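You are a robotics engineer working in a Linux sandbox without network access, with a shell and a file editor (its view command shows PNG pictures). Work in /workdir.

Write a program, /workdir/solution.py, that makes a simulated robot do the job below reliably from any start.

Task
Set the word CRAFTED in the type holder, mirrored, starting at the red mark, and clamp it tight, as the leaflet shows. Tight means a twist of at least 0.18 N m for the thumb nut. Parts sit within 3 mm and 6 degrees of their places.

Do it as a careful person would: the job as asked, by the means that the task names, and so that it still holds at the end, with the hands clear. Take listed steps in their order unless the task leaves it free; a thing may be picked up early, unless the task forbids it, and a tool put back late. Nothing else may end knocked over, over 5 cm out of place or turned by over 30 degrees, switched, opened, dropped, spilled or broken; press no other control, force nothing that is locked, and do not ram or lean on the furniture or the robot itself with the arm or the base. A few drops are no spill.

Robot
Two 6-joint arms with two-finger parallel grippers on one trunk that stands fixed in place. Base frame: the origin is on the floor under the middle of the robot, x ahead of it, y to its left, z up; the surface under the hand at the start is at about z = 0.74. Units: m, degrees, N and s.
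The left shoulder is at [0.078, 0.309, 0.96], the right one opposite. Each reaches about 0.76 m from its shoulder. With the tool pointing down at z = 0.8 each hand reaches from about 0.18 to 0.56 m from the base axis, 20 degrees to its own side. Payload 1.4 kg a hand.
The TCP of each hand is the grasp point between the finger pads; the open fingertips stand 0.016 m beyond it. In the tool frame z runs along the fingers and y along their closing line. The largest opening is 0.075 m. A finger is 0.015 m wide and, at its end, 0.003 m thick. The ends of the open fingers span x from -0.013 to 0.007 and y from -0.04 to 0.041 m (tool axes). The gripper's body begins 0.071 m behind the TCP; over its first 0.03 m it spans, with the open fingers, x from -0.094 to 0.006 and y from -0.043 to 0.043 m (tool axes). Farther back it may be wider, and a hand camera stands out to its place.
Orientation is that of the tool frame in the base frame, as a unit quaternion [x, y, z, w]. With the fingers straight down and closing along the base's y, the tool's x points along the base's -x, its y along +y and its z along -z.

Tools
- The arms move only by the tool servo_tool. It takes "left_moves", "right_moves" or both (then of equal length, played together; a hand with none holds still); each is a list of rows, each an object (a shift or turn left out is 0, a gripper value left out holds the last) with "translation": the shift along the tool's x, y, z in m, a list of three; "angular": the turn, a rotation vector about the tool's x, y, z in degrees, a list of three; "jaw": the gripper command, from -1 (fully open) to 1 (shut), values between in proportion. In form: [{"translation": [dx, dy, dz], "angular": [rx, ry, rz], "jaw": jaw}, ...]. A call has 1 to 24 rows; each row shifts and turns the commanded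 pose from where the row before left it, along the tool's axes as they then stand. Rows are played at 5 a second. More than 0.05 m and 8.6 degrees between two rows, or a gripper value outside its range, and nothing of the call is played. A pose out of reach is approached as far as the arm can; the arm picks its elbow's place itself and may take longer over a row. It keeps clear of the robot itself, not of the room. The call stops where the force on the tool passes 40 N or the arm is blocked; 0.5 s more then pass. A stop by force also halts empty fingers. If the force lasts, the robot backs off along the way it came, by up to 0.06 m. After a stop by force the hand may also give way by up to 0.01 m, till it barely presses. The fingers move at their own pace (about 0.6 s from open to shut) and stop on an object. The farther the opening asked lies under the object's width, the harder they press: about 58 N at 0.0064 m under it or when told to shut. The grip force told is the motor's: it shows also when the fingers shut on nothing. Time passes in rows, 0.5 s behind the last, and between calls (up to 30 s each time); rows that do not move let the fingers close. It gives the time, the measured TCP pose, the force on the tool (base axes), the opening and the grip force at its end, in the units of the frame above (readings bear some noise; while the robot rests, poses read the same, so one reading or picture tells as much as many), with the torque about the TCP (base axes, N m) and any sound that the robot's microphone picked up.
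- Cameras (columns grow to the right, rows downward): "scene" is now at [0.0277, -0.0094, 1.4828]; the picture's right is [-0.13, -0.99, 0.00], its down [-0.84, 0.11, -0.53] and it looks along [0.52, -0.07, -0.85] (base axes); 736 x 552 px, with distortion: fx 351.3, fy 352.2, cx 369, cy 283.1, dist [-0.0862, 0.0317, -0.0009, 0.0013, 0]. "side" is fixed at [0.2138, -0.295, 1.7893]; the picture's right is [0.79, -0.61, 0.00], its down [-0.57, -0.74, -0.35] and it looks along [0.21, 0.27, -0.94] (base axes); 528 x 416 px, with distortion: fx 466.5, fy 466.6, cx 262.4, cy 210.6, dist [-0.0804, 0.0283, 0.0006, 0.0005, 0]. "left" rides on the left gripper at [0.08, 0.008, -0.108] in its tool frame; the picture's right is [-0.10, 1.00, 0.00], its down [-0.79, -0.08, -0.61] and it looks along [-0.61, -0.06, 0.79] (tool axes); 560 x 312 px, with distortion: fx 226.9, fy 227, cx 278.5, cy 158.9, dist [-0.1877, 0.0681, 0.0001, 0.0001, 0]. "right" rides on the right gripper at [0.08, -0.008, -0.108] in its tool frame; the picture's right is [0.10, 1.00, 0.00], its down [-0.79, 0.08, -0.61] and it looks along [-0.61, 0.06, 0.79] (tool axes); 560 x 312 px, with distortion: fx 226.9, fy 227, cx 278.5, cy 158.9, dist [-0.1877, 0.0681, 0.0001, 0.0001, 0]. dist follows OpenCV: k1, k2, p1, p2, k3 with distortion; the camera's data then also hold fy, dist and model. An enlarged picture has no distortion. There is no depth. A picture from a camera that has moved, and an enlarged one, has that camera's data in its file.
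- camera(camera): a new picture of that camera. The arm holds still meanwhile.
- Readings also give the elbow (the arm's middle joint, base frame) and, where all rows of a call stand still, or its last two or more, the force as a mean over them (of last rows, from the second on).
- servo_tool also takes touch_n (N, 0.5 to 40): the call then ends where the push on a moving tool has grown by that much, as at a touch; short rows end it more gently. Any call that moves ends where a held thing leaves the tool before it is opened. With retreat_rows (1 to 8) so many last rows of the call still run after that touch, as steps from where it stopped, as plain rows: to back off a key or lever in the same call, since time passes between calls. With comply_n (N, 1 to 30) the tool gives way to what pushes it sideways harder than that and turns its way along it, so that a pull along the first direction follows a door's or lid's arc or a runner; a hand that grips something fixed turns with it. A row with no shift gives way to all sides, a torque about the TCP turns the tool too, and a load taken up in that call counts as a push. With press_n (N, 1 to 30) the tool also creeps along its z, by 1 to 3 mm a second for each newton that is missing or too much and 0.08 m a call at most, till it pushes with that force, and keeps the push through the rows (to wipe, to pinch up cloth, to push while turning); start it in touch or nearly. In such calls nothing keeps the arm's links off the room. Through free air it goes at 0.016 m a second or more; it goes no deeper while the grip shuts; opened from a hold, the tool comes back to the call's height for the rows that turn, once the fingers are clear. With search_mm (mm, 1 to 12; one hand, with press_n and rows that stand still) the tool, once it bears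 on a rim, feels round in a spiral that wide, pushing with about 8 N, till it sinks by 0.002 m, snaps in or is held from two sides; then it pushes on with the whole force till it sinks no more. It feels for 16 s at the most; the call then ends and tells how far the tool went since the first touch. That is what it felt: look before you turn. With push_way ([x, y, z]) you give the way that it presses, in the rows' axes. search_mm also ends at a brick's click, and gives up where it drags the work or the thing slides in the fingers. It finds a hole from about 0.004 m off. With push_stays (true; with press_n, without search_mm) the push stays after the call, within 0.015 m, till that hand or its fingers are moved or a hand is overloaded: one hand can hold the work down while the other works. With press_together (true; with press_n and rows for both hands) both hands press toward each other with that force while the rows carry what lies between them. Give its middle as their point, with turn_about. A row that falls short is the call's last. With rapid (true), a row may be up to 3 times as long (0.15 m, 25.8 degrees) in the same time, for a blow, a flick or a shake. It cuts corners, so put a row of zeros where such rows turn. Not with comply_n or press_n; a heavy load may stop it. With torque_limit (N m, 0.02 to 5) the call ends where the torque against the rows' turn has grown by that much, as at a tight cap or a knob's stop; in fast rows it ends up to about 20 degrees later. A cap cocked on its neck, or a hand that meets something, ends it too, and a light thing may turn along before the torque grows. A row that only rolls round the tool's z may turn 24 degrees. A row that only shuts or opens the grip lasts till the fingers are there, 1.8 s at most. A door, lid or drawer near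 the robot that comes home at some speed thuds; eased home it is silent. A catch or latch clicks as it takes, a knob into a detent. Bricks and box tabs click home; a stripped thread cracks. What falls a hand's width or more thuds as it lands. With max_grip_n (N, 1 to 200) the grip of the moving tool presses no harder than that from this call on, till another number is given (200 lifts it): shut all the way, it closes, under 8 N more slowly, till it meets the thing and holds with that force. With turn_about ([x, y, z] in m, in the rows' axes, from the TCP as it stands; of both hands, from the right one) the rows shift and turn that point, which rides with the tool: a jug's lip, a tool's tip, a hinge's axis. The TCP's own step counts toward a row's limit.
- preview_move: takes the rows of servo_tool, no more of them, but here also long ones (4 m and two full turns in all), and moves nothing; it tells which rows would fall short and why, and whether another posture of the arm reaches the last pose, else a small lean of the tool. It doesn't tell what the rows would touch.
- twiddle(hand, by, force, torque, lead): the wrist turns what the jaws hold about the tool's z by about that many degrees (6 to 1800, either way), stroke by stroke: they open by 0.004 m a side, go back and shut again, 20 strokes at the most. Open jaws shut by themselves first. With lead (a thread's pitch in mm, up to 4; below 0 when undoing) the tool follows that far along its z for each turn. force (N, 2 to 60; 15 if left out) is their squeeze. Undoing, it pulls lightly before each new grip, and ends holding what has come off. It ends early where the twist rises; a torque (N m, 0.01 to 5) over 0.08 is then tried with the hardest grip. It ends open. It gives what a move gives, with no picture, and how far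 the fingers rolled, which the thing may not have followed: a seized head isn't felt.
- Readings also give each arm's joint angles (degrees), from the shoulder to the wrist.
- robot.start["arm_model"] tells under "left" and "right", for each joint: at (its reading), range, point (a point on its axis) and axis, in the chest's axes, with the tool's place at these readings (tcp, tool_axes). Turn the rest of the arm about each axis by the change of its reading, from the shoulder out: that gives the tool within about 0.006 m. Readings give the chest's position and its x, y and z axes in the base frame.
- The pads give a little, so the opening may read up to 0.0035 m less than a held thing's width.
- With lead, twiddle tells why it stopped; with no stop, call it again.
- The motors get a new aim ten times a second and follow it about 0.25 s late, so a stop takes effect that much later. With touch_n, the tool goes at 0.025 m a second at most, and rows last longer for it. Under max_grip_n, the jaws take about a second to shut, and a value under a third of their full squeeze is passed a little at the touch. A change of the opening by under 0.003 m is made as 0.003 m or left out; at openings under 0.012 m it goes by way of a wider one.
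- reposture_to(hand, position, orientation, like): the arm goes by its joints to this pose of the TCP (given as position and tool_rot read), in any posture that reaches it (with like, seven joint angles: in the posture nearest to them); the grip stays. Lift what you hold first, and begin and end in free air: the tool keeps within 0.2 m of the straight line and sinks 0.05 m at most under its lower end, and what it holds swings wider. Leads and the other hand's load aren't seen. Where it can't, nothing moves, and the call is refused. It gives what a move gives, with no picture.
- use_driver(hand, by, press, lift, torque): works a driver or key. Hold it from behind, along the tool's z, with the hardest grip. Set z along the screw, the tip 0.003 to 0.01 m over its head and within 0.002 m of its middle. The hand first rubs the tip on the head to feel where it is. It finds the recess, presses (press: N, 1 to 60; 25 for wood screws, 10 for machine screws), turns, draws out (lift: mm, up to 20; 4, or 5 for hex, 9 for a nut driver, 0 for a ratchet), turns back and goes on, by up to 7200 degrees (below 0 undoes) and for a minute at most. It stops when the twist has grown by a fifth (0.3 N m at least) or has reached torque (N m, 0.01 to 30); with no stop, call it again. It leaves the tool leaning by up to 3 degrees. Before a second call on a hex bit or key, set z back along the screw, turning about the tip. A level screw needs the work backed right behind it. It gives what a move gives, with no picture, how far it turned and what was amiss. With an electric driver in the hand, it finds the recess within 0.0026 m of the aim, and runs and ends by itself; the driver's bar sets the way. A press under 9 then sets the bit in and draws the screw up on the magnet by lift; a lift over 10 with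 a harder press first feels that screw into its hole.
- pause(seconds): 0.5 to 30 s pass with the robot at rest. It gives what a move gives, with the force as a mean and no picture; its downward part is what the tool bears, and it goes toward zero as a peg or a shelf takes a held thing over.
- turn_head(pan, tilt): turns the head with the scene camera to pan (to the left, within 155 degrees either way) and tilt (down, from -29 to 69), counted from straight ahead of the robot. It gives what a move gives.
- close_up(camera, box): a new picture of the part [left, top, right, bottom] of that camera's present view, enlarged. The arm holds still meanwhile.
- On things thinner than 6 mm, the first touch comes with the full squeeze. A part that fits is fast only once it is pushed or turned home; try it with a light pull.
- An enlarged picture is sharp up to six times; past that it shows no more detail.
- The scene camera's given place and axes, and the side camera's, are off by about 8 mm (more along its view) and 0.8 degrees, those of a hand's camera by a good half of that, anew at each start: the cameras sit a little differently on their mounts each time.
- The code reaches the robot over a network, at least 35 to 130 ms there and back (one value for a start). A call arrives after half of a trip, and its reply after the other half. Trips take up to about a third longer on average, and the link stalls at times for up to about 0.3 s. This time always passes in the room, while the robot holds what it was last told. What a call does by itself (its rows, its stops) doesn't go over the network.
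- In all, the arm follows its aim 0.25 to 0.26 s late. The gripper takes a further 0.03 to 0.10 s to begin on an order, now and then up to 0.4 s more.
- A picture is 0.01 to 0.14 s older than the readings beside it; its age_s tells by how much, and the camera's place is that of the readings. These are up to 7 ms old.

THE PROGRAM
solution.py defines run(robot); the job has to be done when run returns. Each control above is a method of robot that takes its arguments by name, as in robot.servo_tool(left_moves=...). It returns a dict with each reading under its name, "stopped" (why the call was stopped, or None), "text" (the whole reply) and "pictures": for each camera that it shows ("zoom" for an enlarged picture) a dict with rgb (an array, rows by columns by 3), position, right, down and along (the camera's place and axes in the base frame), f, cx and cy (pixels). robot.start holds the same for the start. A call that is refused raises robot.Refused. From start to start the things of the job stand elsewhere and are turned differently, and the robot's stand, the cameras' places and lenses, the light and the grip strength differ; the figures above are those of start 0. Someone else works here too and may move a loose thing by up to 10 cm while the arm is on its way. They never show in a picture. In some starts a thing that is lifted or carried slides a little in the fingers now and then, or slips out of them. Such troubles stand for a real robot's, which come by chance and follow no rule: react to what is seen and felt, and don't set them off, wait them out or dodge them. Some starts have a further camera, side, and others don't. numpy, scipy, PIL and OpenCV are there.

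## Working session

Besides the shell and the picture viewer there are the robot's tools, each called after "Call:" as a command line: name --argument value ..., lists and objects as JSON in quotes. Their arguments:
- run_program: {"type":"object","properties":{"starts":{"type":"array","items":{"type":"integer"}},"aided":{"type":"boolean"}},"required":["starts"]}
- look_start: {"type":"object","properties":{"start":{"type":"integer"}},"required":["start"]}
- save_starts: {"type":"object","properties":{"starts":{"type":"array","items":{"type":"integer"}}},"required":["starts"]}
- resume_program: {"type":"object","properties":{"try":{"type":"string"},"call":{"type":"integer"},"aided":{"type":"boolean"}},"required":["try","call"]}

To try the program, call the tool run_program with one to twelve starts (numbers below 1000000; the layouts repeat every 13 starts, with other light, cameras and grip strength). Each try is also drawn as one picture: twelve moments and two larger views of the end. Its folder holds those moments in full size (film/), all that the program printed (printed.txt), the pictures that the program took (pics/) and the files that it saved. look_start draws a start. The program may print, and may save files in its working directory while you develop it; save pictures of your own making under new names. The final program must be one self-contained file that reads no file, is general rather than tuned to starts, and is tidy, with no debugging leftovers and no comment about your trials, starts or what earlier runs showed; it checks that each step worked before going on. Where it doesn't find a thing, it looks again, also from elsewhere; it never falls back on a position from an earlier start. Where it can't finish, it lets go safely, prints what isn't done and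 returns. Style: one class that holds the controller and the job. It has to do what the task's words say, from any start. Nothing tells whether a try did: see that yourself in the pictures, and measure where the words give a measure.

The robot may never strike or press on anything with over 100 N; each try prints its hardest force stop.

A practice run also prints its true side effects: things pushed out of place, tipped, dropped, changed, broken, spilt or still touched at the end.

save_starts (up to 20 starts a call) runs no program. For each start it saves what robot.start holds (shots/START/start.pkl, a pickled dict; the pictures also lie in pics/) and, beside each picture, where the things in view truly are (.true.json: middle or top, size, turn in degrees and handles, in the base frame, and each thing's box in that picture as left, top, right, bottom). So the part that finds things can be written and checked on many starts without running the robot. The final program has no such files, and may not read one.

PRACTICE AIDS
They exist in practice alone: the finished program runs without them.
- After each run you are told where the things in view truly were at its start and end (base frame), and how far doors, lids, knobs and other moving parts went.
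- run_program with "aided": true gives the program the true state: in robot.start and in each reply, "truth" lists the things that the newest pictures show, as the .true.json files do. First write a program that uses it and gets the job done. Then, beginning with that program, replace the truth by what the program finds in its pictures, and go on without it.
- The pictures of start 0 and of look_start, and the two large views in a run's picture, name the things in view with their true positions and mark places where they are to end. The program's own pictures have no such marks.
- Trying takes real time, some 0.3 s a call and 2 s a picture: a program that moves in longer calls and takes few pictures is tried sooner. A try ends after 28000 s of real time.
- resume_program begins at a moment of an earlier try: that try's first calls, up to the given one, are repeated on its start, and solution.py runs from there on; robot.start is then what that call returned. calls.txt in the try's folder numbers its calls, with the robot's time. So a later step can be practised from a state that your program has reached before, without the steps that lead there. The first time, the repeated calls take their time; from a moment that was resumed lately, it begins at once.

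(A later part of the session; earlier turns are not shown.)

```bash
cd /workdir; cat src/e_job.py
```

```text
# ---------------------------------------------------------------- the job

TRAVEL_HEIGHT = TABLE + 0.052
OVERVIEW = (0.5, 0.0, TABLE)
STAND = block("robot's stand", np.array([(-0.2, -0.42), (-0.2, 0.42), (0.2, 0.42), (0.2, -0.42)]), 0.135)
SWIVELS, TILTS = np.arange(0, 360, 15), np.arange(-40, 56, 5)
AWKWARD = 0.5 * ((TILTS - 15) / 35) ** 2
SPOTS = np.array([(x, y) for x in np.arange(0.29, 0.48, 0.03) for y in np.arange(-0.28, 0.29, 0.04)])
SPARE, AMPLE, NUT_ROOM = 0.005, 0.0085, 0.042
NUT_DOWN = PLATE_TOP + 2.3
TWIST = 0.3
TIGHTENING = (1, -1, 1)
PATIENCE = 10


@cache
def spot_tools():
    """The tool's poses on a piece that stands on the table, by spot, heading and tilt."""
    tools = np.array([[grip_pose((0, 0), yaw, tilt, TABLE + 0.012, TABLE + 0.027) for tilt in TILTS] for yaw in SWIVELS])
    return np.array([shifted(tools, [*spot, 0]) for spot in SPOTS])


@cache
def spot_penalties():
    """What those poses cost by their tilt; infinite where the hand would come near the robot's stand."""
    body = hand_points(26)[1]
    room = np.array([clearance(placed(tools, body), [STAND]) for tools in spot_tools()])
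    return np.where(room < 0.012, np.inf, AWKWARD)


def onward(efforts, ends):
    """The cost of going on from each spot and heading, given what each grip (arm, swivel, tilt) costs at its far end."""
    return np.min([(np.roll(efforts, -k, 2) + ends[:, None, None, k]).min((0, 3)) for k in range(len(SWIVELS))], 0) + 1.5


def setback(reason):
    """A step went wrong in a way that a new look at the table may mend."""
    raise InterruptedError(reason)


class Typesetter:
    """Sets the word in the holder and clamps it: look at the table, do the next thing that is missing, look again."""

    def __init__(self, robot):
        self.robot = robot
        self.reply = robot.start
        self.lenses = robot.start["pictures"]
        self.arms = [self.new_arm(name) for name in ARM_BASES]
        self.head = None
        self.overview = None
        self.holder = self.plate = self.plate_home = self.turning = None
        self.fixtures, self.boards, self.loose, self.row = [], [], [], []
        self.nuts, self.tight, self.nut_rests, self.failed_grips = {}, [], [], []
        self.plate_on = False
        self.detours = self.stalls = 0

    # ------------------------------------------------------------ readings and motion

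    def new_arm(self, name):
        base = np.add(ARM_BASES[name], [0, 0, self.reply["chest position"][2]])
        T = self.reading(name)
        q = ik(base, T)
        return Record(name=name, base=base, outward=np.sign(base[1]), read=q, slack=np.zeros(6), goal=q, aim=T, way=np.zeros(6), lag=LAG_ON.copy(),
                      error=np.zeros(15), doubt=ARM_DOUBT.copy(), looked_from=q, eye=inv(T) @ camera_pose(self.lenses[name]),
                      opening=0.075, held=None, hold=None, hold_known=False, refuge=None, parked=False, calibrated=False)

    def reading(self, name):
        return pose(self.reply[name + "_position"], Rotation.from_quat(self.reply[name + "_tool_rot"]).as_matrix())

    def call(self, control, **arguments):
        reply = getattr(self.robot, control)(**arguments)
        if "left_position" in reply:
            self.reply = reply
            for arm in self.arms:
                arm.read = ik(arm.base, self.reading(arm.name))
                arm.opening = reply[arm.name + "_gripper_width"]
        return reply

    def true_pose(self, arm, q):
        """Where the fingers are when the links stand at q, by what the hand's camera has shown so far."""
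        return nudged(shifted(fk(arm.base, q + arm.error[:6]), arm.error[6:9]), arm.error[9:])

    def tool(self, arm):
        return self.true_pose(arm, arm.read + arm.slack)

    def joints_for(self, arm, T):
        """The joint readings at which the fingers come to T, at the end of an exact move."""
        return ik(arm.base, shifted(nudged(T, -arm.error[9:]), -arm.error[6:9])) - arm.error[:6] + APPROACH * PLAY

    def play(self, arm, rows, **options):
        """Send rows to the robot. Gives the reason if the arm stopped early; the command then rests at the measured pose."""
        arm.parked = False
        for first in range(-(-len(rows) % 24), len(rows), 24):
            reply = self.call("servo_tool", **{arm.name + "_moves": rows[max(first, 0):first + 24]}, **options)
            stopped = reply["stopped"] or "fell short" * any("out of reach" in key for key in reply)
            if stopped:
                arm.goal, arm.aim, arm.way = arm.read, self.reading(arm.name), np.zeros(6)
                return stopped
        return None

    def follow(self, arm, path, jaw=None, **options):
        """Lead the joints along a path, each aimed ahead by its lag."""
        rows = []
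        for q in path:
            q = np.clip(q, *JOINT_RANGE)
            arm.way = np.where(np.abs(q - arm.goal) > 0.03, np.sign(q - arm.goal), arm.way)
            rows += rows_to(arm, fk(arm.base, q + arm.way * np.where(arm.way == APPROACH, arm.lag, LAG_BACK)))
            arm.slack, arm.goal = np.clip(arm.slack - (q - arm.goal), -PLAY, PLAY), q
        if jaw is not None:
            rows[0]["jaw"] = jaw
        return self.play(arm, rows, **options)

    def relax(self, arm):
        """Take the command back to where the hand is, so that it neither presses nor springs when the jaws open."""
        arm.goal, arm.way = arm.read, np.zeros(6)
        self.play(arm, rows_to(arm, self.reading(arm.name)))

    def aim_afresh(self, arm):
        """Set the robot's command outright to the arm's goal; rows only change it, and it is altered where they fall short."""
        T = fk(arm.base, arm.goal)
        with suppress(self.robot.Refused):
            self.call("reposture_to", hand=arm.name, position=T[:3, 3].tolist(), like=self.reply[arm.name + "_joint angles"],
                      orientation=Rotation.from_matrix(T[:3, :3]).as_quat().tolist())
            arm.aim, arm.way = T, np.zeros(6)

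    def move(self, arm, path, **options):
        if min(q[2] for q in path) < min(JOINT_RANGE[0, 2], arm.goal[2]) - 0.5:
            setback(f"the {arm.name} arm doesn't reach that far")
        if stopped := self.follow(arm, path, **options):
            setback(f"the {arm.name} arm {stopped}")

    def set_jaw(self, arm, opening, **options):
        self.call("servo_tool", **{arm.name + "_moves": [{"jaw": jaw_for(opening)}] * 7}, **options)

    def upwards(self, arm, rise, step=0.012):
        count = int(abs(rise) / step) + 1
        return [lifted(arm.base, arm.goal, rise * (i + 1) / count) for i in range(count)]

    def hand_cloud(self, arm):
        """Points of the hand and of what it holds, in the tool frame."""
        points = list(hand_points(round(arm.opening / MM)))
        if arm.held:
            points.append(apply(arm.hold, arm.held.form.corners))
        return np.concatenate(points)

    def travel(self, arm, q, jaw=None):
        """Go to joints q, or to straight above them, just high enough to pass over everything."""
        cloud = self.hand_cloud(arm)

        def lowest(joints):
            return apply(self.true_pose(arm, joints), cloud)[:, 2].min()

        def route(corners):
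            line = [p for a, b in zip(corners, corners[1:]) for p in between(a, b, int(np.max(np.abs(b - a) / [4, 5, 6, 7, 7, 7.5])) + 1)]
            heights = np.linspace(*np.maximum([lowest(arm.goal), lowest(q)], TRAVEL_HEIGHT), len(line) + 1)[1:]
            return [lifted(arm.base, p, height - lowest(p)) for p, height in zip(line, heights)]

        def room(path):
            return clearance(np.array([apply(self.true_pose(arm, p), cloud) for p in path]), self.fixtures + [STAND]).min()

        def drawn_in(joints):
            return joints + 0.5 * (np.r_[joints[0], 15, 95, 55, joints[4:]] - joints)

        path = route([arm.goal, q])
        if room(path) < 0.015:
            path = max(path, route([arm.goal, drawn_in(arm.goal), drawn_in(q), q]), key=room)
        rise = TRAVEL_HEIGHT - lowest(arm.goal)
        self.move(arm, (self.upwards(arm, rise) if rise > 0.002 else []) + path, jaw=jaw)

    def settle(self, arm, q, across=0.004, along=0.004):
        """Come down on joints q from just above, and again while the readings are off by too much across or along the way.

        Gives False if the hand keeps stopping short, as on something that is in its way.
        """
        short = 0
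        for attempt in range(6):
            height = fk(arm.base, arm.goal)[2, 3] - fk(arm.base, q)[2, 3]
            path = self.upwards(arm, 0.036 - height) if height < 0.03 else []
            top, middle = lifted(arm.base, q, max(height, 0.036)) - APPROACH * BACK_OFF, lifted(arm.base, q, 0.021)
            self.move(arm, path + [top - APPROACH * 0.2, top] + between(top, middle, 5) + between(middle, q, 5))
            miss, slack = gap(fk(arm.base, q), fk(arm.base, arm.read)), 1 + 0.1 * attempt
            if miss[2] < 0.009:
                arm.lag = np.clip(arm.lag + 0.33 * APPROACH * (q - arm.read), LAG_ON - 1.2, LAG_ON + 1.2)
            short = short + 1 if miss[2] > max(0.004, along * slack) else 0
            if short == 3 or "leant on" in self.reply["text"]:
                return False
            if np.linalg.norm(miss[:2]) < across * slack and abs(miss[2]) < along * slack:
                break
        return True

    def park(self, arm):
        if not arm.parked:
            self.travel(arm, np.array([40 * arm.outward, -5, 105, 73, 0, 0]))
            self.aim_afresh(arm)
            arm.parked = True

    def hover(self, arm, q, jaw=None):
        """With the other arm out of the way, come to rest above joints q. It ends with an exact move, so that a look from there holds."""
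        for other in self.arms:
            if other is not arm:
                self.park(other)
        self.travel(arm, q, jaw)
        self.settle(arm, arm.goal, 0.008, 0.006)

    # ------------------------------------------------------------ pictures

    def zoom(self, camera, eye, point, times):
        """A view of a camera at pose eye, enlarged around a point."""
        lens = self.lenses[camera]
        local = apply(inv(eye), point)
        xy = local[:2] / max(local[2], 0.02)
        xy /= max(1.0, np.linalg.norm(xy) / 1.3)
        r2 = xy @ xy
        pixel = np.array([lens["cx"], lens["cy"]]) + lens["f"] * xy * (1 + lens["dist"][0] * r2 + lens["dist"][1] * r2 * r2)
        size = np.array(lens["rgb"].shape[1::-1])
        half = size / times / 2
        pixel = np.clip(pixel, half, size - half)
        return view_of(self.call("close_up", camera=camera, box=np.r_[pixel - half, pixel + half].tolist())["pictures"]["zoom"], eye)

    def obstacles(self, without=None):
        items = [self.holder, self.plate, *self.row, *self.nuts.values(), *self.loose, *self.fixtures]
        items = [item for item in items if item and not (item.name == "unknown" and self.on_holder(item))]
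        return [item for item in items if item is not without and all(item is not arm.held for arm in self.arms)]

    def mounted(self):
        """What sits in its place in the holder."""
        return [*self.row, *[self.plate] * self.plate_on, *self.nuts.values()]

    def members(self, item):
        """The things that are measured as one with a thing: the holder goes with what sits still in it."""
        return [item] + [part for part in self.mounted() if item is self.holder and part is not self.turning]

    def assembly(self, item):
        return joined([(part.form, inv(item.T) @ part.T) for part in self.members(item)]) if item is self.holder else item.form

    def covers(self, arm, item):
        """What may hide parts of a thing from the hand's camera."""
        tool, skipped = self.tool(arm), self.fixtures + self.members(item)
        parts = [(other.form, other.T) for other in self.obstacles(item) if other not in skipped and apart(other.T, item.T) < 0.2]
        if arm.held and arm.held is not item:
            parts.append((arm.held.form, tool @ arm.hold))
        return parts + [(finger_shape(round(arm.opening / MM, 1)), tool)]

    def calibrate_eye(self, arm):
        """Find where the hand's camera really sits, from its view of the fingertips."""
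        self.travel(arm, ik(arm.base, pose([0.36, 0.2 * arm.outward, TABLE + 0.13], hand_turn(0, -5))))
        sights = []
        for opening in (0.016, 0.04, 0.075):
            self.set_jaw(arm, opening + 0.001)
            view = self.zoom(arm.name, arm.eye, [0, 0, 0.003], 3.2)
            sights.append((view, [(finger_shape(round(arm.opening / MM, 1)), pose())]))
        view, ((form, _),) = sights[-1]
        starts = [best_shift(view, form, pose(arm.eye[:3, 2] * depth * MM), (), 0.014)[1] for depth in range(-15, 16, 5)]
        fits = [refine(sights, T, pose(), spread_of(0.01, 0.2), reaches=(10, 8, 6, 6, 4, 4, 3, 2, 2)) for T in starts]
        best = max(fits, key=lambda result: result.support)
        if best.support < 0.4:
            setback(f"the {arm.name} camera doesn't show the fingertips clearly")
        arm.eye = inv(best.T) @ arm.eye

    def error_map(self, arm, item):
        """How a thing's seen pose shifts with each part of the arm's error."""
        lever = np.eye(6)
        lever[:3, 3:] = np.cross(item.T[:3, 3] - self.tool(arm)[:3, 3], np.eye(3))
        return lever @ np.hstack([jacobian(arm.base, arm.read + arm.error[:6]), np.eye(6)[:, :3], np.eye(6)])

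    def glance(self, arm, point, times):
        """A new view of the hand's camera. What was known of the arm's error fades with the way it has come since the last."""
        keep = np.exp(-np.linalg.norm(arm.read - arm.looked_from) / 40)
        fade = np.diag([1] * 9 + [keep] * 6)
        arm.error, arm.looked_from = fade @ arm.error, arm.read
        fresh = block_diag(np.eye(6) * 0.1 ** 2, np.eye(3) * 1e-7, (1 - keep ** 2) * LOCAL_DOUBT + spread_of(0.0008, 0.15))
        arm.doubt = fade @ arm.doubt @ fade + fresh
        return self.zoom(arm.name, self.tool(arm) @ arm.eye, point, times)

    def look(self, arm, item, reach, view):
        """Find a thing in a view of the hand's camera, and share what differs between the thing's pose and the arm's error."""
        view.T = self.tool(arm) @ arm.eye
        H = self.error_map(arm, item)
        spread = item.doubt + H @ arm.doubt @ H.T
        found = locate(view, self.assembly(item), item.T, 4 * spread, self.covers(arm, item), reach)
        if found.support < 0.42 or found.count < 40:
            return False
        seen = inv(view.T) @ found.T
        along = np.r_[unit(item.T[:3, 3] - view.T[:3, 3]), 0, 0, 0]
        noise = found.spread + spread_of(0.0001, 0.1) + np.outer(along, along) * 0.0005 ** 2
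        miss = gap(item.T, found.T)
        own = item.doubt
        if miss @ np.linalg.solve(spread + noise, miss) > 40:
            own = own + spread_of([0.02, 0.02, 0.004], [3, 3, 20])
        weight = np.linalg.inv(own + H @ arm.doubt @ H.T + noise)
        before = item.T
        for _ in range(3):
            miss = gap(item.T, self.tool(arm) @ arm.eye @ seen)
            arm.error = arm.error - arm.doubt @ H.T @ weight @ miss
            item.T = nudged(item.T, own @ weight @ miss)
        for part in self.mounted() * (item is self.holder):
            part.T = item.T @ inv(before) @ part.T
        arm.doubt = arm.doubt - arm.doubt @ H.T @ weight @ H @ arm.doubt
        return True

    def look_at_held(self, arm, view):
        """Measure how the held thing sits in the fingers. Once that is known, its distance is kept unless it has clearly slid."""
        tool, item = self.tool(arm), arm.held
        view.T, item.T = tool @ arm.eye, tool @ arm.hold
        axes, covers = block_diag(tool[:3, :3], tool[:3, :3]), self.covers(arm, item)
        free = axes @ spread_of([0.002, 0.0007, 0.002], [1.5, 5, 1.5]) @ axes.T
        found = locate(view, item.form, item.T, free, covers, 0.006, axis=tool[:3, 1])
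        if arm.hold_known:
            along = np.r_[unit(item.T[:3, 3] - view.T[:3, 3]), 0, 0, 0]
            same = fit(view, item.form, item.T, spread_of(0.0002, 0.3) - np.outer(along, along) * 0.000199 ** 2, covers, reaches=(3, 2, 2))
            found = found if found.support > same.support + 0.12 else same
        if found.support < 0.3:
            return False
        arm.hold, arm.hold_known = inv(tool) @ found.T, True
        return True

    def calibrate_arm(self, arm):
        """Learn the arm's joint offsets from the holder, seen from two postures."""
        towards = self.holder.T[:3, 3] - arm.base
        distance = min(np.linalg.norm(towards[:2]) - 0.06, 0.47)
        place = arm.base * [1, 1, 0] + turn("z", heading(towards)) @ [distance, 0, TABLE + 0.13]
        seen = 0
        for swivel, tilt in ((0, 18), (-35, 25), (30, 12), (0, 30)):
            self.hover(arm, self.joints_for(arm, pose(place, hand_turn(heading(towards) + swivel * arm.outward, tilt))))
            seen += self.look(arm, self.holder, 0.02 if seen else 0.05, self.glance(arm, middle_of(self.holder), 1.4))
            if seen == 2:
                return
        if not seen:
            setback(f"the {arm.name} camera doesn't find the holder")

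    def calibrate(self, arm):
        if not arm.calibrated:
            self.calibrate_eye(arm)
            self.calibrate_arm(arm)
            self.park(arm)
            arm.calibrated = True
```

```bash
cd /workdir; cat src/f_survey.py
```

```text
    # ------------------------------------------------------------ the survey of the table

    def head_view(self, point, times):
        return self.zoom("scene", self.head, point, times)

    def survey(self):
        """Park the arms and bring the list of things up to date; loose things that look unchanged are not examined again."""
        for arm in self.arms:
            self.park(arm)
        if self.holder is None:
            self.call("turn_head", pan=(0, 15, -15)[self.stalls % 3], tilt=56)
            self.head, self.overview = camera_pose(self.call("camera", camera="scene")["pictures"]["scene"]), None
        view = self.head_view(OVERVIEW, 1.3)
        sight = sight_of(view, lambda point: self.head_view(point, 5.8))
        changed, self.overview = differences(self.overview, view), view
        self.loose = [item for item in self.loose if item.support > 0.5 and not (changed & silhouette(view, item, 2)).any()]
        close = self.find_holder(sight)
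        self.find_fixtures(sight)
        if self.plate is None or self.on_holder(self.plate) or (changed & silhouette(view, self.plate, 4)).any():
            self.find_plate(sight)
        if self.plate is None and len(self.row) == len(ROW):
            self.read_plate(close)
        if len(self.row) < len(ROW) or self.plate and not self.on_holder(self.plate):
            self.read_row(close)
        self.read_studs(close)
        self.find_loose(sight)

    def find_fixtures(self, sight):
        """The leaflet, the duster and the boards."""
        view, seen, free = sight.view, sight.materials, sight.table & ~silhouette(sight.view, self.holder, 2)
        self.fixtures, self.boards = [], []
        solid = morph(morph((seen.grey | seen.red) & free & (seen.light > -0.15), cv2.MORPH_CLOSE, 15), cv2.MORPH_OPEN, 17)
        for pixels in blobs(solid, 3000):
            points = on_plane(view, pixels, TABLE)[:, :2]
            right, left = (points[np.argmin(points @ [1, s])] for s in (1, -1))
            along = unit(left - right)
            back = np.array([along[1], -along[0]])
            right, left = (right + along * extreme + back * (np.quantile((points - right) @ back, 0.01) - 0.003)
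                           for extreme in (-0.008, (left - right) @ along + 0.008))
            self.fixtures.append(block("leaflet", [right, left, left + 0.2 * back, right + 0.2 * back], 0.25, 0.1 * back))
            free &= ~silhouette(view, self.fixtures[-1], 1)
        for pixels in blobs(morph(morph(seen.brass & free, cv2.MORPH_CLOSE, 3), cv2.MORPH_OPEN, 9), 1500):
            cloth = filled(view, pixels, 4) & ~seen.green
            outline = cv2.convexHull(on_plane(view, np.argwhere(cloth)[:, ::-1], TABLE)[:, :2].astype(np.float32))[:, 0]
            self.fixtures.append(block("duster", outline.astype(float), 0.034))
            free &= ~morph(cloth, cv2.MORPH_DILATE, 5)
        for pixels in blobs(morph(morph(seen.wood & free, cv2.MORPH_OPEN, 3), cv2.MORPH_CLOSE, 5), 2000):
            self.boards.append(block("board", oblong(view, pixels, TABLE + BOARD / 2).corners, BOARD))
        self.fixtures += self.boards

    def ground(self, place):
        """The height of the table, the board or the holder at a place."""
        supports = [self.holder, *self.boards, *[self.plate] * self.plate_on]
        return max(TABLE, *(1 - cast(item.form, item.T, [place[0], place[1], 1], -UP[None])[0][0] for item in supports))

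    def footing(self, view, point, height):
        """Where a thing rests if a spot at this height over its foot is seen in line with a point."""
        for level in TABLE + np.array([SLOT_FLOOR * MM, PLATE_TOP * MM, HOLDER_TOP * MM, BOARD, 0]):
            place = on_plane(view, project(view, point), level + height) - height * UP
            if abs(self.ground(place) - level) < 0.002:
                break
        return place

    def on_holder(self, item, margin=0.01):
        x, y, _ = np.abs(apply(inv(self.holder.T), middle_of(item)))
        return x < HOLDER_END * MM + margin and y < 0.03 + margin

    def find_holder(self, sight):
        """Find the holder by its shape and its red mark. Gives a close view of it, whose pose is put right by it."""
        marks = [on_plane(sight.view, pixels.mean(0), TABLE + 0.015) for pixels in blobs(sight.materials.red & sight.table, 30)]
        form, guesses = holder_shape(), holder_guesses(sight, marks)
        if self.holder:
            still = any(apart(apply(self.holder.T, RED_MARK), point) < 0.012 for point in marks)
            guesses.insert(0 if still else len(guesses), self.holder.T)
        for T in guesses:
            view = self.head_view(apply(T, [0, 0, 0.015]), 5.5)
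            covers = [(item.form, T @ inv(self.holder.T) @ item.T) for item in self.mounted()] if self.holder else ()
            found = locate(view, form, T, spread_of([0.015, 0.015, 0.0003 if self.holder else 0.015], [0.3, 0.3, 3]), covers, 0.02)
            if found.support > 0.35:
                break
        else:
            self.holder, self.plate, self.plate_on, self.row, self.nuts = None, None, False, [], {}
            setback("the holder is not to be seen")
        level = flat([*found.T[:2, 3], TABLE], yaw_of(found.T))
        view.T = level @ inv(found.T) @ view.T
        if self.holder is None:
            self.head = sight.view.T = view.T
        for part in self.mounted():
            part.T = level @ inv(self.holder.T) @ part.T
        self.holder = thing("holder", form, level, doubt=spread_of([0.0015, 0.0015, 0.0005], [0.15, 0.15, 0.8]))
        sight.close_views.append(view)
        return view

    def find_plate(self, sight):
        """Find the plate on its rails or elsewhere on the table; a part of it may lie on the holder."""
        form, self.plate, self.plate_on = plate_shape(), None, False
        for bar in dark_bars(sight, [self.holder] + [item for item in self.fixtures if item.name == "leaflet"], 0.1 * self.stalls):
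            hidden = turn("z", bar.yaw)[:2, 0] * max(PLATE_LENGTH - bar.length, 0) / 2
            middle = min(bar.middle + hidden, bar.middle - hidden, key=lambda place: apart(place, self.holder.T))
            view = sight.closer([*middle, TABLE + 0.016])
            sight.close_views.append(view)
            found = self.fit_plate(view, flat([*middle, TABLE + 0.016], wrap(bar.yaw + 90, 180) - 90))
            self.note2("plate", round(bar.length, 3), round(found.support, 2), round(found.T[2, 3], 4), round(lean_of(found.T), 1))
            if found.support > 0.5:
                level = lean_of(found.T) < 0.5 and found.T[2, 3] < TABLE + 0.018
                self.plate = thing("plate", form, found.T, doubt=spread_of([0.002, 0.002, 0.003], [2, 2, 1]) * (1 if level else 3))
                self.plate_home = found.T if level or self.plate_home is None else self.plate_home
                return

    def fit_plate(self, view, T):
        """Fit the plate in line with pose T: level on its rails or on the table, or else as it may lie on other things."""
        def rested(start):
            """The lowest pose on the same line of sight at which the plate cuts through nothing."""
            poses = np.array([pose(on_plane(view, project(view, start[:3, 3]), TABLE + z), start[:3, :3]) for z in np.arange(45) * MM])
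            points = placed(poses, form.points)
            return poses[np.argmax((clearance(points, [self.holder, *self.row, *self.boards]) > -0.001) & (points[..., 2].min(1) > TABLE - 0.001))]

        form, on_board = plate_shape(), clearance(np.array([[[*T[:2, 3], TABLE]]]), self.boards)[0] < 0.005
        start = pose(on_plane(view, project(view, T[:3, 3]), TABLE + (BOARD + RAILS) * on_board), T[:3, :3])
        level = locate(view, form, start, spread_of([0.01, 0.01, 0.0001], [0.1, 0.1, 3]), (), 0.015)
        cuts = rested(level.T)[2, 3] > level.T[2, 3] + 0.002
        if level.support > 0.66 and not cuts:
            return level
        tilted = locate(view, form, rested(level.T), spread_of([0.015, 0.015, 0.003], 4), (), 0.025)
        tilted.T = rested(tilted.T)
        return tilted if cuts or tilted.support > level.support + 0.05 else level

    def read_plate(self, close):
        """Find the plate seated on the holder or lying askew on it."""
        form, seat, covers = plate_shape(), self.holder.T @ pose([0, 0, PLATE_SEAT * MM]), [(item.form, item.T) for item in self.row]
        seated = fit(close, form, seat, spread_of(0.0003, 0.2), covers, reaches=(3, 2, 2))
        askew = [locate(close, form, nudged(seat, [0, 0, 0.016, 0, 0, np.radians(angle)]), spread_of([0.02, 0.02, 0.002], [3, 3, 4]), (), 0.04)
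                 for angle in range(-12, 13, 6) if seated.support < 0.5]
        for found in askew:
            found.support -= 0.3 - 0.03 * self.stalls
        best = max([seated, *askew], key=lambda found: found.support)
        if best.support > 0.3:
            self.plate_on = best is seated
            self.plate = thing("plate", form, seat if self.plate_on else best.T, doubt=spread_of([0.004, 0.004, 0.006], [5, 3, 1]))

    def read_row(self, view):
        """The pieces that stand in the slot in their order. One that is short of its place counts if the next one can push it up."""
        holder, known, self.row = self.holder.T, len(self.row), []
        for index, name in enumerate(ROW):
            form, T = piece_shape(name), self.face_in_slot(view, name) if name in GLYPHS else holder @ packed(name)
            if T is None:
                break
            covers = [(self.holder.form, holder), (plate_shape(), holder @ pose([0, 0, PLATE_SEAT * MM]))]
            covers += [(item.form, item.T) for item in self.row[-1:]]
            found = fit(view, form, T, spread_of([0.003, 0.003, 0.0001], [0.3, 0.3, 3]), covers, 0.003 * (name == SPACER))
            x, y, _ = apply(inv(holder @ packed(name)), found.T[:3, 3])
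            play = 0.003 if index < known or name == SPACER else min(0.0012 + 0.0004 * self.stalls, 0.0026)
            room = sum(WIDTHS[other] for other in ROW[index + 2:]) * MM - 0.008
            self.note2("row", name, round(found.support, 2), round(x * 1e3, 1), round(y * 1e3, 1))
            if name == SPACER and (found.support < 0.5 or any(item.name == SPACER and item.sure for item in self.loose)):
                break
            if found.support < 0.35 or abs(y) > 0.0013 or not -max(play, room) < x < 0.003:
                break
            self.row.append(thing(name, form, holder @ packed(name) @ pose([x, 0, 0])))

    def face_in_slot(self, view, name):
        """The pose of a letter whose face shows the right way round at its place in the row, or a little short of it."""
        T = self.holder.T @ packed(name)
        for short in (0.001, 0.007):
            match = read_face(view, apply(T, [-short, 0, 0]), T[2, 3] + 0.03, 0.004, name)
            if match.name == name and match.score > 0.55 and abs(wrap(match.yaw - yaw_of(T))) < 15:
                return flat([*match.place, T[2, 3]], yaw_of(T))
        return None

    def read_studs(self, view):
        """The nuts that sit on the studs."""
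        self.nuts = {}
        for side in (1, -1) * self.plate_on:
            fits = [fit(view, nut_shape(), self.holder.T @ pose([side * STUD_AT * MM, 0, z * MM]), spread_of([0.0002, 0.0002, 0.002], 0.3))
                    for z in (PLATE_TOP, PLATE_TOP + 3, THREAD_START)]
            found = max(fits, key=lambda result: result.support)
            self.note2("stud", side, round(found.support, 2), round((found.T[2, 3] - TABLE) * 1e3, 1))
            if found.support > 0.45 and found.T[2, 3] < TABLE + (THREAD_START + 2) * MM:
                self.nuts[side] = thing("nut", nut_shape(), found.T, doubt=spread_of([0.0002, 0.0002, 0.002], 0.5))

    def unexplained(self, sight):
        """The part of a view where a loose thing may yet be found."""
        view, seen = sight.view, sight.materials
        holder = silhouette(view, self.holder, 2)
        free = sight.table & (~holder | seen.brass | (seen.light > np.median(np.r_[seen.light[holder], 0]) + 0.5))
        for item in [*self.row, *self.nuts.values(), *self.loose, *self.fixtures[:-len(self.boards) or None]]:
            free &= ~silhouette(view, item, 2)
        if self.plate and not self.plate_on:
            free &= ~silhouette(view, self.plate, 2) | morph(seen.brass, cv2.MORPH_OPEN, 4)
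        for x in (-STUD_AT, STUD_AT):
            free &= ~filled(view, project(view, apply(self.holder.T, np.array(box(x - 3, x + 3, -3, 3, HOLDER_TOP, STUD_TOP)) * MM)), 2)
        for arm in self.arms:
            fingers, body = (apply(self.tool(arm), points) for points in hand_points(round(arm.opening / MM)))
            for points in np.split(fingers, 2) + [body] * arm.parked:
                free &= ~filled(view, project(view, points), 6)
        return free

    def find_loose(self, sight):
        """Name the small brass and grey things that aren't known yet."""
        view, seen, free = sight.view, sight.materials, self.unexplained(sight)
        bare = ~np.any([silhouette(view, item, 4) for item in [self.holder, *self.boards]], 0)
        for mask, least, examine in ((seen.brass | seen.wood & bare, 1e-4, self.examine_brass), (seen.grey, 0.5e-4, self.examine_grey)):
            for _ in range(25):
                left = blobs(morph(mask & free, cv2.MORPH_OPEN, 2))
                if not left:
                    break
                centre = on_plane(view, left[0].mean(0), TABLE + 0.018)
                if len(left[0]) * (np.linalg.norm(centre - view.T[:3, 3]) / view.f) ** 2 < least:
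                    break
                item = examine(close_view(sight, centre), centre, on_plane(view, left[0], TABLE + 0.018))
                if item and silhouette(view, item, 2)[tuple(left[0].astype(int).T[::-1])].mean() > 0.15:
                    item.sure = item.stance == "upright" and item.support > 0.55 and not self.on_holder(item, 0.03)
                    free &= ~silhouette(view, item, 2)
                else:
                    outline = oblong(view, left[0], TABLE + 0.015).corners
                    item = block("unknown", outline + 0.002 * unit(outline - outline.mean(0) + 1e-4), 0.03)
                    free &= ~filled(view, left[0], 1)
                self.loose.append(item)

    def examine_brass(self, view, centre, points):
        """The letter that stands near centre, or else how a brass piece lies there."""
        level = TABLE + 0.033
        match = read_face(view, read_face(view, centre, level, min(np.abs(points - centre).max(), 0.03)).place, level, 0.008)
        if match.score > 0.52:
            form, foot = piece_shape(match.name), self.footing(view, [*match.place, level], 0.03)
            found = fit(view, form, flat(foot, match.yaw), spread_of([0.002, 0.002, 0.0002], [0.3, 0.3, 5]))
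            letter = thing(match.name, form, found.T, support=max(match.score, found.support))
            if match.score + found.support > 1.22 and self.has_room(letter):
                return letter
        return self.best_guess(view, centre, [("brass", piece_shape("brass"), stance) for stance in (*LYING, "head")], 0.4)

    def examine_grey(self, view, centre, points):
        nut = self.best_guess(view, centre, kinds_of("nut")[:1], 0.35)
        if nut and nut.support > 0.55:
            return nut
        kinds = kinds_of("nut")[1:] if self.plate_on else kinds_of(SPACER)[:3]
        return self.best_guess(view, centre, kinds, nut.support + 0.1 if nut else 0.4) or nut

    def best_guess(self, view, centre, kinds, least, nearby=False, leans=(0,)):
        """Try each kind (name, shape, stance) at all yaws near a point; the best fit, if its support is enough.

        From nearby the search is wider and the thing's tilt is fitted too. What lies may be tried at further leans.
        """
        spread = spread_of([0.006, 0.006, 0.005], [12, 12, 10]) if nearby else spread_of([0.003, 0.003, 0.0002], [0.5, 0.5, 8])
        guesses = []
        for name, form, stance in kinds:
            for lean in leans if stance in LYING else (0,):
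                R = turn("y", lean) @ STANCES[stance]
                height = np.ptp(form.corners @ R[2])
                foot = self.footing(view, centre, 0.7 * height)
                for yaw in range(0, 1 if (name, stance) == ("nut", "upright") else 360, 15):
                    score, T = best_shift(view, form, resting(form, R, foot, yaw), (), 0.016 if nearby else 0.008)
                    T = resting(form, R, self.footing(view, middle_of(thing(name, form, T)), height / 2), yaw)
                    guesses.append((score, thing(name, form, T, stance)))
        best = None
        for _, item in sorted(guesses, key=lambda guess: -guess[0])[:10 * len(leans)]:
            found = fit(view, item.form, item.T, spread, reaches=(10, 8, 6, 5, 4, 3, 2, 2) if nearby else (5, 4, 3, 2, 2))
            item.T, item.support = found.T, found.support
            if found.support > least and self.has_room(item):
                best, least = item, found.support
        return best

    def has_room(self, item):
        """Whether a thing can be where it seems to be, and not inside the holder or what sits in it."""
        return clearance(middle_of(item)[None, None], [self.holder, *self.mounted()])[0] > 0.003

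    def inspect(self, item, name):
        """Look at a doubtful thing from close by, to tell whether it is the one named and how it rests."""
        centre = middle_of(item)
        tools = np.array([pose(centre + 0.035 * UP, hand_turn(yaw, tilt)) for yaw in SWIVELS for tilt in (0, 10, 20, 30, 40, 50)])
        tools[:, :3, 3] += 0.02 * tools[:, :3, 0] - 0.02 * tools[:, :3, 2]
        costs = np.array([self.reach_cost(arm, tools) for arm in self.arms]) + self.tightness(tools, 0.075, None)
        costs += np.abs(tools[:, 2, 0]) + np.cos(np.arange(len(tools)) * (1 + self.stalls)) * 0.2 * self.stalls
        a, k = np.unravel_index(costs.argmin(), costs.shape)
        found = None
        if np.isfinite(costs[a, k]):
            self.hover(self.arms[a], self.joints_for(self.arms[a], tools[k]), jaw=-1)
            view = self.glance(self.arms[a], centre, 2.2)
            found = self.best_guess(view, centre, kinds_of(name), 0.45, True, (0, -45, 45) if self.on_holder(item) else (0,))
        if found is None:
            item.name, item.tried = "unknown", item.tried + [name]
            return
        if name in GLYPHS and found.stance == "upright":
            face = apply(found.T, [0, 0, 0.03])
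            match = read_face(view, face, face[2], 0.004)
            found.name, found.form = match.name, piece_shape(match.name)
            found.T = found.T @ flat((0, 0, 0), 90 * round((match.yaw - yaw_of(found.T)) / 90))
        found.sure, found.doubt, stance = True, spread_of(0.0015, 3), STANCES[found.stance]
        foot = self.footing(view, middle_of(found), np.ptp(found.form.corners @ stance[2]) / 2)
        level = resting(found.form, stance, foot, heading(found.T[:3, :3] @ stance[0]))
        if lean_of(level @ inv(found.T)) < 9 and abs(level[2, 3] - found.T[2, 3]) < 0.008:
            found.T, found.doubt = level, spread_of([0.002, 0.002, 0.001], [0.7, 0.7, 2.5])
        self.loose = [other for other in self.loose if other is not item] + [found]

    def look_around(self):
        """Look over the table with the hands' cameras, for what the head doesn't show."""
        for arm in self.arms:
            for swing in (-35, -5, 25):
                self.hover(arm, np.array([swing * arm.outward, 20, 75, 55, 0, 0]), jaw=-1)
                ahead = self.tool(arm) @ arm.eye @ [0, 0, 0.2, 1]
                sight = sight_of(self.glance(arm, ahead[:3], 1.2), lambda point: self.glance(arm, point, 2.5))
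                if self.plate is None:
                    self.find_plate(sight)
                self.find_loose(sight)

    def find(self, name, near):
        """The loose thing of this name that is nearest to a place; doubtful things are inspected until one is sure."""
        for looked_around in (False, True):
            alike = [name] + ["brass"] * (name in GLYPHS) + ["unknown"] + [SPACER, "nut"] * (name not in GLYPHS and looked_around)
            while candidates := [item for item in self.loose if item.name in alike and name not in item.tried]:
                item = min(candidates, key=lambda c: alike.index(c.name) + apart(middle_of(c), near) - self.on_holder(c) / 2)
                if item.sure and item.name in alike[:1] + ["brass"]:
                    return item
                if item.sure:
                    item.tried = item.tried + [name]
                else:
                    self.inspect(item, name)
            if not looked_around:
                self.look_around()
        self.overview = None
        return setback(f"the {name} is not to be seen")

    def find_nut(self, near):
        """A nut looks the same from both faces, so which is its top is told by how it was last put down there."""
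        nut = self.find("nut", near)
        last = next((T for T in self.nut_rests if apart(T, nut.T) < (0.1 if nut.stance == "side" else 0.03)), nut.T)
        if last[:3, 2] @ nut.T[:3, 2] < -0.5:
            nut.T, nut.stance = nut.T @ NUT_OVER, nut.stance.replace("upright", "head")
        return nut
```

```bash
cd /workdir; cat src/b_parts.py src/g_plan.py
```

```text
# ---------------------------------------------------------------- the parts (mm)

TABLE = 0.74
BOARD, RAILS = 0.006, 0.008
WORD = "CRAFTED"
SPACER = "spacer"
ROW = [*WORD, SPACER]
WIDTHS = {"C": 14.7, "R": 15.1, "A": 16.7, "F": 12.1, "T": 14.3, "E": 12.6, "D": 15.8, "P": 13.4, "G": 16.1,
          SPACER: 12.0, "brass": 14.5}
HOLDER_END, HOLDER_TOP, SLOT_END, SLOT_FLOOR, STUD_AT, STUD_TOP = 115.15, 21.5, 58.1, 10.0, 97.2, 36.0
RED_MARK = np.array([0.053, -0.028, 0])
PLATE_LENGTH = 0.2244
PLATE_SEAT, PLATE_TOP, THREAD_START, NUT_HEIGHT = 22.0, 26.0, 32.0, 11.0
FLOORS = TABLE + np.array([0.0008, BOARD + 0.0013, HOLDER_TOP * MM + 0.0013])
NUT_OVER = pose([0, 0, NUT_HEIGHT * MM], turn("x", 180))


def bend(x, y, rx, ry, start, end, n=9):
    """Points on a slightly squared ellipse."""
    angles = np.radians(np.linspace(start, end, n))
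    c, s = np.cos(angles), np.sin(angles)
    r = (np.abs(c) ** 2.25 + np.abs(s) ** 2.25) ** (-1 / 2.25)
    return list(zip(x + rx * r * c, y + ry * r * s))


def glyph_outlines():
    """The raised faces as they look from above: mirrored. Outlines run anticlockwise, holes clockwise."""
    return {
        "C": [bend(-0.1, 0, 6.2, 6.4, -155, 151, 24) + bend(-0.3, 0, 3.5, 4.3, 146, -150, 18)],
        "G": [bend(0, 0, 7, 6.4, -145, 154, 24) + bend(-0.1, 0, 4.1, 4.3, 150, -135, 18)
              + [(-4.1, -1.8), (-0.6, -1.8), (-0.6, 0.3), (-6.8, 0.3), (-6.8, -3.7)]],
        "R": [[(6.35, -6.3), (6.35, 6.3)] + bend(-1, 2.6, 4.7, 3.7, 90, 248) + [(-6.3, -6.3), (-3, -6.3), (0.3, -1.45), (3.45, -1.45), (3.45, -6.3)],
              [(3.45, 4.15), (3.45, 0.6)] + bend(-0.3, 2.4, 2.4, 1.78, 270, 90, 7)],
        "P": [[(5.5, -6.3), (5.5, 6.3)] + bend(-0.6, 2.22, 4.9, 4.08, 90, 270) + [(2.65, -1.85), (2.65, -6.3)],
              [(2.65, 4.2), (2.65, 0.2)] + bend(-0.1, 2.2, 2.6, 2, 270, 90, 7)],
        "D": [[(6.7, -6.3), (6.7, 6.3)] + bend(0.9, 0, 7.6, 6.3, 90, 270, 13),
              [(3.85, 4.2), (3.85, -4.2)] + bend(0.9, 0, 4.6, 4.2, 270, 90, 11)],
        "A": [[(7.1, -6.3), (1.7, 6.3), (-1.7, 6.3), (-7.1, -6.3), (-4.2, -6.3), (-2.95, -3.1), (2.95, -3.1), (4.2, -6.3)],
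              [(2.2, -1.1), (-2.2, -1.1), (0, 4.3)]],
        "F": [[(4.9, -6.3), (4.9, 6.3), (-4.9, 6.3), (-4.9, 4.2), (2.05, 4.2), (2.05, 0.4), (-4.7, 0.4), (-4.7, -1.7), (2.05, -1.7), (2.05, -6.3)]],
        "E": [[(5.15, -6.3), (5.15, 6.3), (-4.8, 6.3), (-4.8, 4.2), (2.45, 4.2), (2.45, 1.15), (-4.3, 1.15), (-4.3, -0.95), (2.45, -0.95),
               (2.45, -4.2), (-5.15, -4.2), (-5.15, -6.3)]],
        "T": [[(1.45, -6.3), (1.45, 4.2), (5.9, 4.2), (5.9, 6.3), (-5.9, 6.3), (-5.9, 4.2), (-1.45, 4.2), (-1.45, -6.3)]],
    }


GLYPHS = glyph_outlines()


def packed(name):
    """A piece's pose in the holder when the row is pushed up to the red mark."""
    before = sum(WIDTHS[other] for other in ROW[:ROW.index(name)])
    return pose(np.array([SLOT_END - before - WIDTHS[name] / 2, 0, SLOT_FLOOR]) * MM)


@cache
def piece_shape(name, width=None):
    """A letter or the spacer: x along the row, y away from the reader, z up from its foot."""
    x, top = (width or WIDTHS[name]) / 2, 25.0 if name == SPACER else 27.0
    foot = slab(1 - x, x - 1, -9, 9, 0) + box(-x, x, -10, 10, 1, 12)
    body = box(-x, x, -8, 8, 12, top - 0.8) + slab(0.8 - x, x - 0.8, -7.2, 7.2, top)
    outlines = GLYPHS.get(name, [])
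    marks = [line for outline in outlines for line in loop([(u, v, 30) for u, v in outline])]
    veils = [] if name == SPACER else [box(1.4 - x, x - 1.4, -6.2, 6.2, top, 29.6)]
    return shape([foot, body], marks, 0.7, veils=veils)


@cache
def holder_shape():
    """x runs along the slot towards the red mark."""
    solids = [box(-HOLDER_END, HOLDER_END, -30, 30, 2, SLOT_FLOOR)]
    for s in (-1, 1):
        section = ((10.3, SLOT_FLOOR), (10.3, HOLDER_TOP - 1), (11.3, HOLDER_TOP), (30, HOLDER_TOP), (30, SLOT_FLOOR))
        solids += [box(s * SLOT_END, s * HOLDER_END, -30, 30, SLOT_FLOOR, HOLDER_TOP),
                   [(x, s * y, z) for x in (-SLOT_END, SLOT_END) for y, z in section]]
    studs = [ring(x, 0, HOLDER_TOP, 3, 16) + ring(x, 0, STUD_TOP - 0.6, 3, 16) + ring(x, 0, STUD_TOP, 2.4, 16) for x in (-STUD_AT, STUD_AT)]
    seams = loop([(x * HOLDER_END, y * 30, SLOT_FLOOR + 0.4) for x, y in ((-1, -1), (1, -1), (1, 1), (-1, 1))])
    return shape(solids + studs + [box(44, 62, -32, -20.6, 2, 22.6)], seams, 1.5, [0] * 5 + [1, 1, 2])


@cache
def plate_shape():
    solids = [box(-58.9, 58.9, s * 8.85, s * 19, 0.15, 3.85) for s in (-1, 1)]
    outline = [(58.9, -19), (58.9, 19)] + bend(106.7, 13.5, 5.5, 5.5, 0, 90, 5) + bend(106.7, -13.5, 5.5, 5.5, -90, 0, 5)
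    solids += [[(s * x, y, z) for x, y in outline for z in (0.15, 3.85)] for s in (-1, 1)]
    return shape(solids, loop(ring(STUD_AT, 0, 3.9, 3.4, 20)) + loop(ring(-STUD_AT, 0, 3.9, 3.4, 20)), 1.5)


@cache
def nut_shape():
    rings = [ring(0, 0, z, r, 48) for z, r in ((0, 12.4), (0.8, 13.2), (NUT_HEIGHT - 0.8, 13.2), (NUT_HEIGHT, 12.4))]
    return shape([sum(rings, [])], loop(ring(0, 0, NUT_HEIGHT, 4.05, 24)) + loop(ring(0, 0, 0, 4.05, 24)))


@lru_cache(64)
def finger_shape(opening):
    """Both fingers in the tool frame; only their outline near the tips is used for fitting."""
    solids = []
    for s in (-1, 1):
        def section(x, z, inner, outer):
            return [(x, s * (opening / 2 + y), z) for y in (inner, outer)]
        tip = section(4.8, 15, 0.1, 3.1) + section(0, 16.5, 0.1, 3.1) + section(-9.8, 11.65, 0.1, 3.1)
        middle = section(-28.6, -13.7, 0.35, 7.5) + section(6.5, -13.7, 0.35, 7.5)
        root = section(6.5, -30, 4.3, 14.5) + section(-50, -30, 4.3, 14.5)
        solids += [tip + middle, middle + root, root + section(6.5, -71, 5, 25) + section(-90, -71, 5, 25)]
    form = shape(solids, step=0.7, creases=False)
    near = form.points[:, 2] > -29 * MM
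    form.points, form.tangents, form.marked = form.points[near], form.tangents[near], form.marked[near]
    return form

    # ------------------------------------------------------------ planning

    def tightness(self, tools, opening, item, grace=0.0):
        """A cost for each of some tool poses: it grows as the hand nears other things, and where a grip has just failed."""
        fingers, body = (placed(tools, points) for points in hand_points(round(opening / MM)))
        others = self.obstacles(item) + [STAND]
        room = np.minimum(clearance(fingers, others), np.minimum(clearance(body, others), body[..., 2].min(1) - TABLE) - 0.005)
        failures = sum(np.linalg.norm((tools - T) * [1, 1, 1, 8], axis=(1, 2)) < 0.2 for T in self.failed_grips)
        touches = (room < 0.001 - grace) | (fingers[..., 2].min(1) < TABLE - grace)
        return np.where(touches, np.inf, 2 * np.maximum(1 - room / 0.008, 0) ** 2 + failures)

    def reach_cost(self, arm, tools):
        nominal = tools.copy()
        nominal[..., :3, 3] -= arm.error[6:9]
        return strain(ik(arm.base, nominal) - arm.error[:6])

    def grace(self):
        """By how much tighter places are tried when the work stalls."""
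        return np.clip(self.stalls - 3, 0, 3) * MM

    def grip_costs(self, item, swivels, spare, without):
        """What it costs each arm to have its hand on a thing, by swivel and tilt."""
        costs = np.full((len(self.arms), len(SWIVELS), len(TILTS)), np.inf)
        for k in np.flatnonzero(np.isin(SWIVELS, swivels)):
            tools = np.array([grip_on(item, SWIVELS[k], tilt) for tilt in TILTS])
            costs[:, k] = [self.reach_cost(arm, tools) + AWKWARD for arm in self.arms]
            able = np.isfinite(costs[:, k]).any(0)
            width = width_across(item, tools[0])[1]
            costs[:, k, able] += self.tightness(tools[able], width + 2 * spare, without, self.grace())
            if spare:
                costs[:, k, able] += np.where(np.isinf(self.tightness(tools[able], width, without, self.grace() + MM)), 8, 0)
        return costs

    def spot_costs(self, arm, item):
        """How hard it is for an arm to work on a thing on the table, by spot, heading and tilt."""
        others = self.obstacles(item)
        near, far = (clearance(np.array([ring(*spot, TABLE + 0.003, radius, 12) for spot in SPOTS]), others) for radius in (0.02, 0.065))
        return self.reach_cost(arm, spot_tools()) + spot_penalties() + np.where(near < 0.02, np.inf, 1 - far / 0.03)[:, None, None]

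    def plan(self, item, goal, wanted):
        """The next move that brings a thing towards its goal: straight there, or first to a free spot, turned or set upright."""
        swivels = SWIVELS if item.name == "nut" else (0, 180)
        turns = swivels if item.name in ("nut", SPACER) else (0,)
        ends = self.grip_costs(thing(item.name, item.form, goal), swivels, 0.0, item)
        ends[..., TILTS > STRETCHED] = np.inf
        twins = np.array([np.roll(ends, -int(angle / 15), 1) for angle in turns])
        picks = self.grip_costs(item, SWIVELS, SPARE, item)
        if not is_round(item):
            picks += np.array([0, 3, 4, np.inf])[np.abs(wrap(SWIVELS, 90)).astype(int) // 15, None]
        direct = picks + twins
        twin, a, k, j = np.unravel_index(direct.argmin(), direct.shape)
        limit = direct.min() if wanted and lean_of(item.T) < 8 else np.inf
        detour = self.plan_detour(item, picks, twins.min(0), limit - 2 * self.detours)
        if detour or not np.isfinite(limit):
            return detour
        item.T = item.T @ flat((0, 0, 0), -turns[twin])
        return Record(arm=self.arms[a], grip=inv(item.T) @ grip_on(item, (SWIVELS[k] + turns[twin]) % 360, TILTS[j]), rest=None)

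    def plan_detour(self, item, picks, ends, limit):
        """The best move to a free spot, if it and what must follow cost less than limit.

        An option holds the grips' costs, the tilt at which each is put down, the cost of going on from each spot and
        bearing, and by how many swivels the hand's heading leads that bearing. What doesn't stand is tipped by a quarter turn.
        """
        efforts = np.array([self.spot_costs(arm, item) for arm in self.arms])
        then, squared = onward(efforts, ends), (np.arange(len(SWIVELS)) + 3) // 6 * 6
        options = [(picks, TILTS, then, squared)]
        if item.stance != "upright":
            then = np.minimum(then, then.min() + 4)
            then = np.roll(then + np.roll(then, 12, 1), 6 * (item.stance == "front"), 1) / 2
            if item.stance == "head":
                then = np.minimum(efforts[..., 0], np.roll(efforts[..., TILTS == STRETCHED][..., 0], 12, 2)).min(0)
            swing, allowed = (98, 20) if item.stance == "front" else (90, 12)
            options, rightings = [], np.full_like(picks, np.inf)
            for k, sign in ((0, 1), (12, -1)):
                tilts = np.clip(np.round((TILTS + sign * swing) / 5).astype(int) * 5, -35, 45)
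                lean = np.abs(TILTS + sign * swing - tilts)
                extra = np.full(picks.shape[1:], np.inf)
                extra[... if is_round(item) else k] = np.where(lean > allowed, np.inf, 1.5 * (lean / allowed) ** 2)
                options.append((picks + extra, tilts, then, np.full_like(squared, k)))
                rest = (efforts + np.roll(then, k, 1)[..., None]).min((1, 2))[:, np.searchsorted(TILTS, tilts)]
                rightings = np.minimum(rightings, extra + rest[:, None])
            options.append((picks, TILTS, onward(efforts, rightings), squared))
        best = None
        for takes, tilts, then, leads in options:
            a, k, j = np.nonzero(np.isfinite(takes))
            yaw = (leads[k, None] + np.arange(len(SWIVELS))) % len(SWIVELS)
            total = takes[a, k, j][:, None, None] + efforts[a[:, None], :, yaw, np.searchsorted(TILTS, tilts[j])[:, None]] + then.T
            for index in np.argsort(total, None)[:1500]:
                n, y, spot = np.unravel_index(index, total.shape)
                if total[n, y, spot] >= limit:
                    break
                pick = grip_on(item, SWIVELS[k[n]], TILTS[j[n]])
                hold = hold_on(item, pick)
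                tool = set_down_pose(item.form, hold, SPOTS[spot], SWIVELS[yaw[n, y]], tilts[j[n]])
                cost = total[n, y, spot] + self.tightness(tool[None], width_across(item, pick)[1] + 2 * SPARE, item)[0]
                if cost < limit:
                    best, limit = Record(arm=self.arms[a[n]], grip=inv(item.T) @ pick, rest=tool @ hold), cost
        return best

    def plan_plate(self, plate, goal):
        """The move of the plate to its goal. Far away it is taken with a cant, which it may lose in the fingers."""
        ways = np.array(list(product((0, 180), TILTS[TILTS >= 0], (0, -3, 3, -6, 6))))
        best, least = None, np.inf
        for along in (0.0, 0.012, -0.012, 0.024, -0.024, 0.036, -0.036):
            picks, squares = (np.array([plate_grip(plate, *way, along) for way in ways * [1, 1, k]]) for k in (1, 0))
            width = width_across(plate, squares[0])[1]
            awkward = ((ways[:, 1] - 15) / 35) ** 2 + (ways[:, 2] / 6) ** 2 + self.tightness(picks, width + 2 * SPARE, plate, self.grace())
            for arm, half in product(self.arms, (0, 180)):
                turned = plate.T @ flat((0, 0, 0), half)
                ends = [shifted(goal, 0.004 * UP) @ inv(turned) @ tools for tools in (picks, squares)]
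                costs = awkward + self.reach_cost(arm, picks) + np.mean([self.reach_cost(arm, tools) for tools in ends], 0)
                costs += self.tightness(ends[0], width, plate)
                if costs.min() < least:
                    best, least = Record(arm=arm, turned=turned, grip=inv(turned) @ picks[costs.argmin()], rest=None), costs.min()
            if best:
                plate.T = best.turned
                return best
        return None

    def refuge(self, arm, item):
        """Where the thing just taken can be put down if its move fails: back where it was, unless that is on the holder."""
        if not self.on_holder(item):
            return item.T
        if item.name == "plate":
            return self.plate_home @ flat((0, 0, 0), 180 * (self.plate_home[:3, 0] @ item.T[:3, 0] < 0))
        tilt = np.abs(TILTS - np.degrees(np.arcsin(-self.tool(arm)[2, 0]))).argmin()
        efforts = self.spot_costs(arm, item)[..., tilt]
        spot, yaw = np.unravel_index(efforts.argmin(), efforts.shape)
        return set_down_pose(item.form, arm.hold, SPOTS[spot], SWIVELS[yaw], TILTS[tilt]) @ arm.hold

    def plan_strokes(self, nut):
        """The arm, tilt and headings of the widest stroke that turns a nut on its stud."""
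        best = None
        for arm in self.arms:
            yaws = heading(nut.T[:3, 3] - arm.base) + np.arange(90, -91, -5)
            for tilt in range(10, 41, 5):
                tools = np.array([self.stroke_pose(nut, yaw, tilt) for yaw in yaws])
                cost = self.reach_cost(arm, tools) + 0.5 * self.tightness(tools, NUT_ROOM, nut)
                for limit in (0.2, 0.5, 1, 2):
                    for run in np.split(np.arange(len(yaws)), np.flatnonzero(np.diff(cost < limit)) + 1):
                        merit = len(run) - 0.2 * abs(tilt - 15) - 20 * limit
                        if len(run) > 8 and cost[run[0]] < limit and (best is None or merit > best.merit):
                            best = Record(arm=arm, nut=nut, tilt=tilt, first=yaws[run[0]], last=yaws[run[-1]], merit=merit)
        return best

    def stroke_pose(self, nut, yaw, tilt):
        return grip_pose(nut.T[:3, 3], yaw, tilt, nut.T[2, 3] + 0.004, nut.T[2, 3] + NUT_HEIGHT * MM)
```

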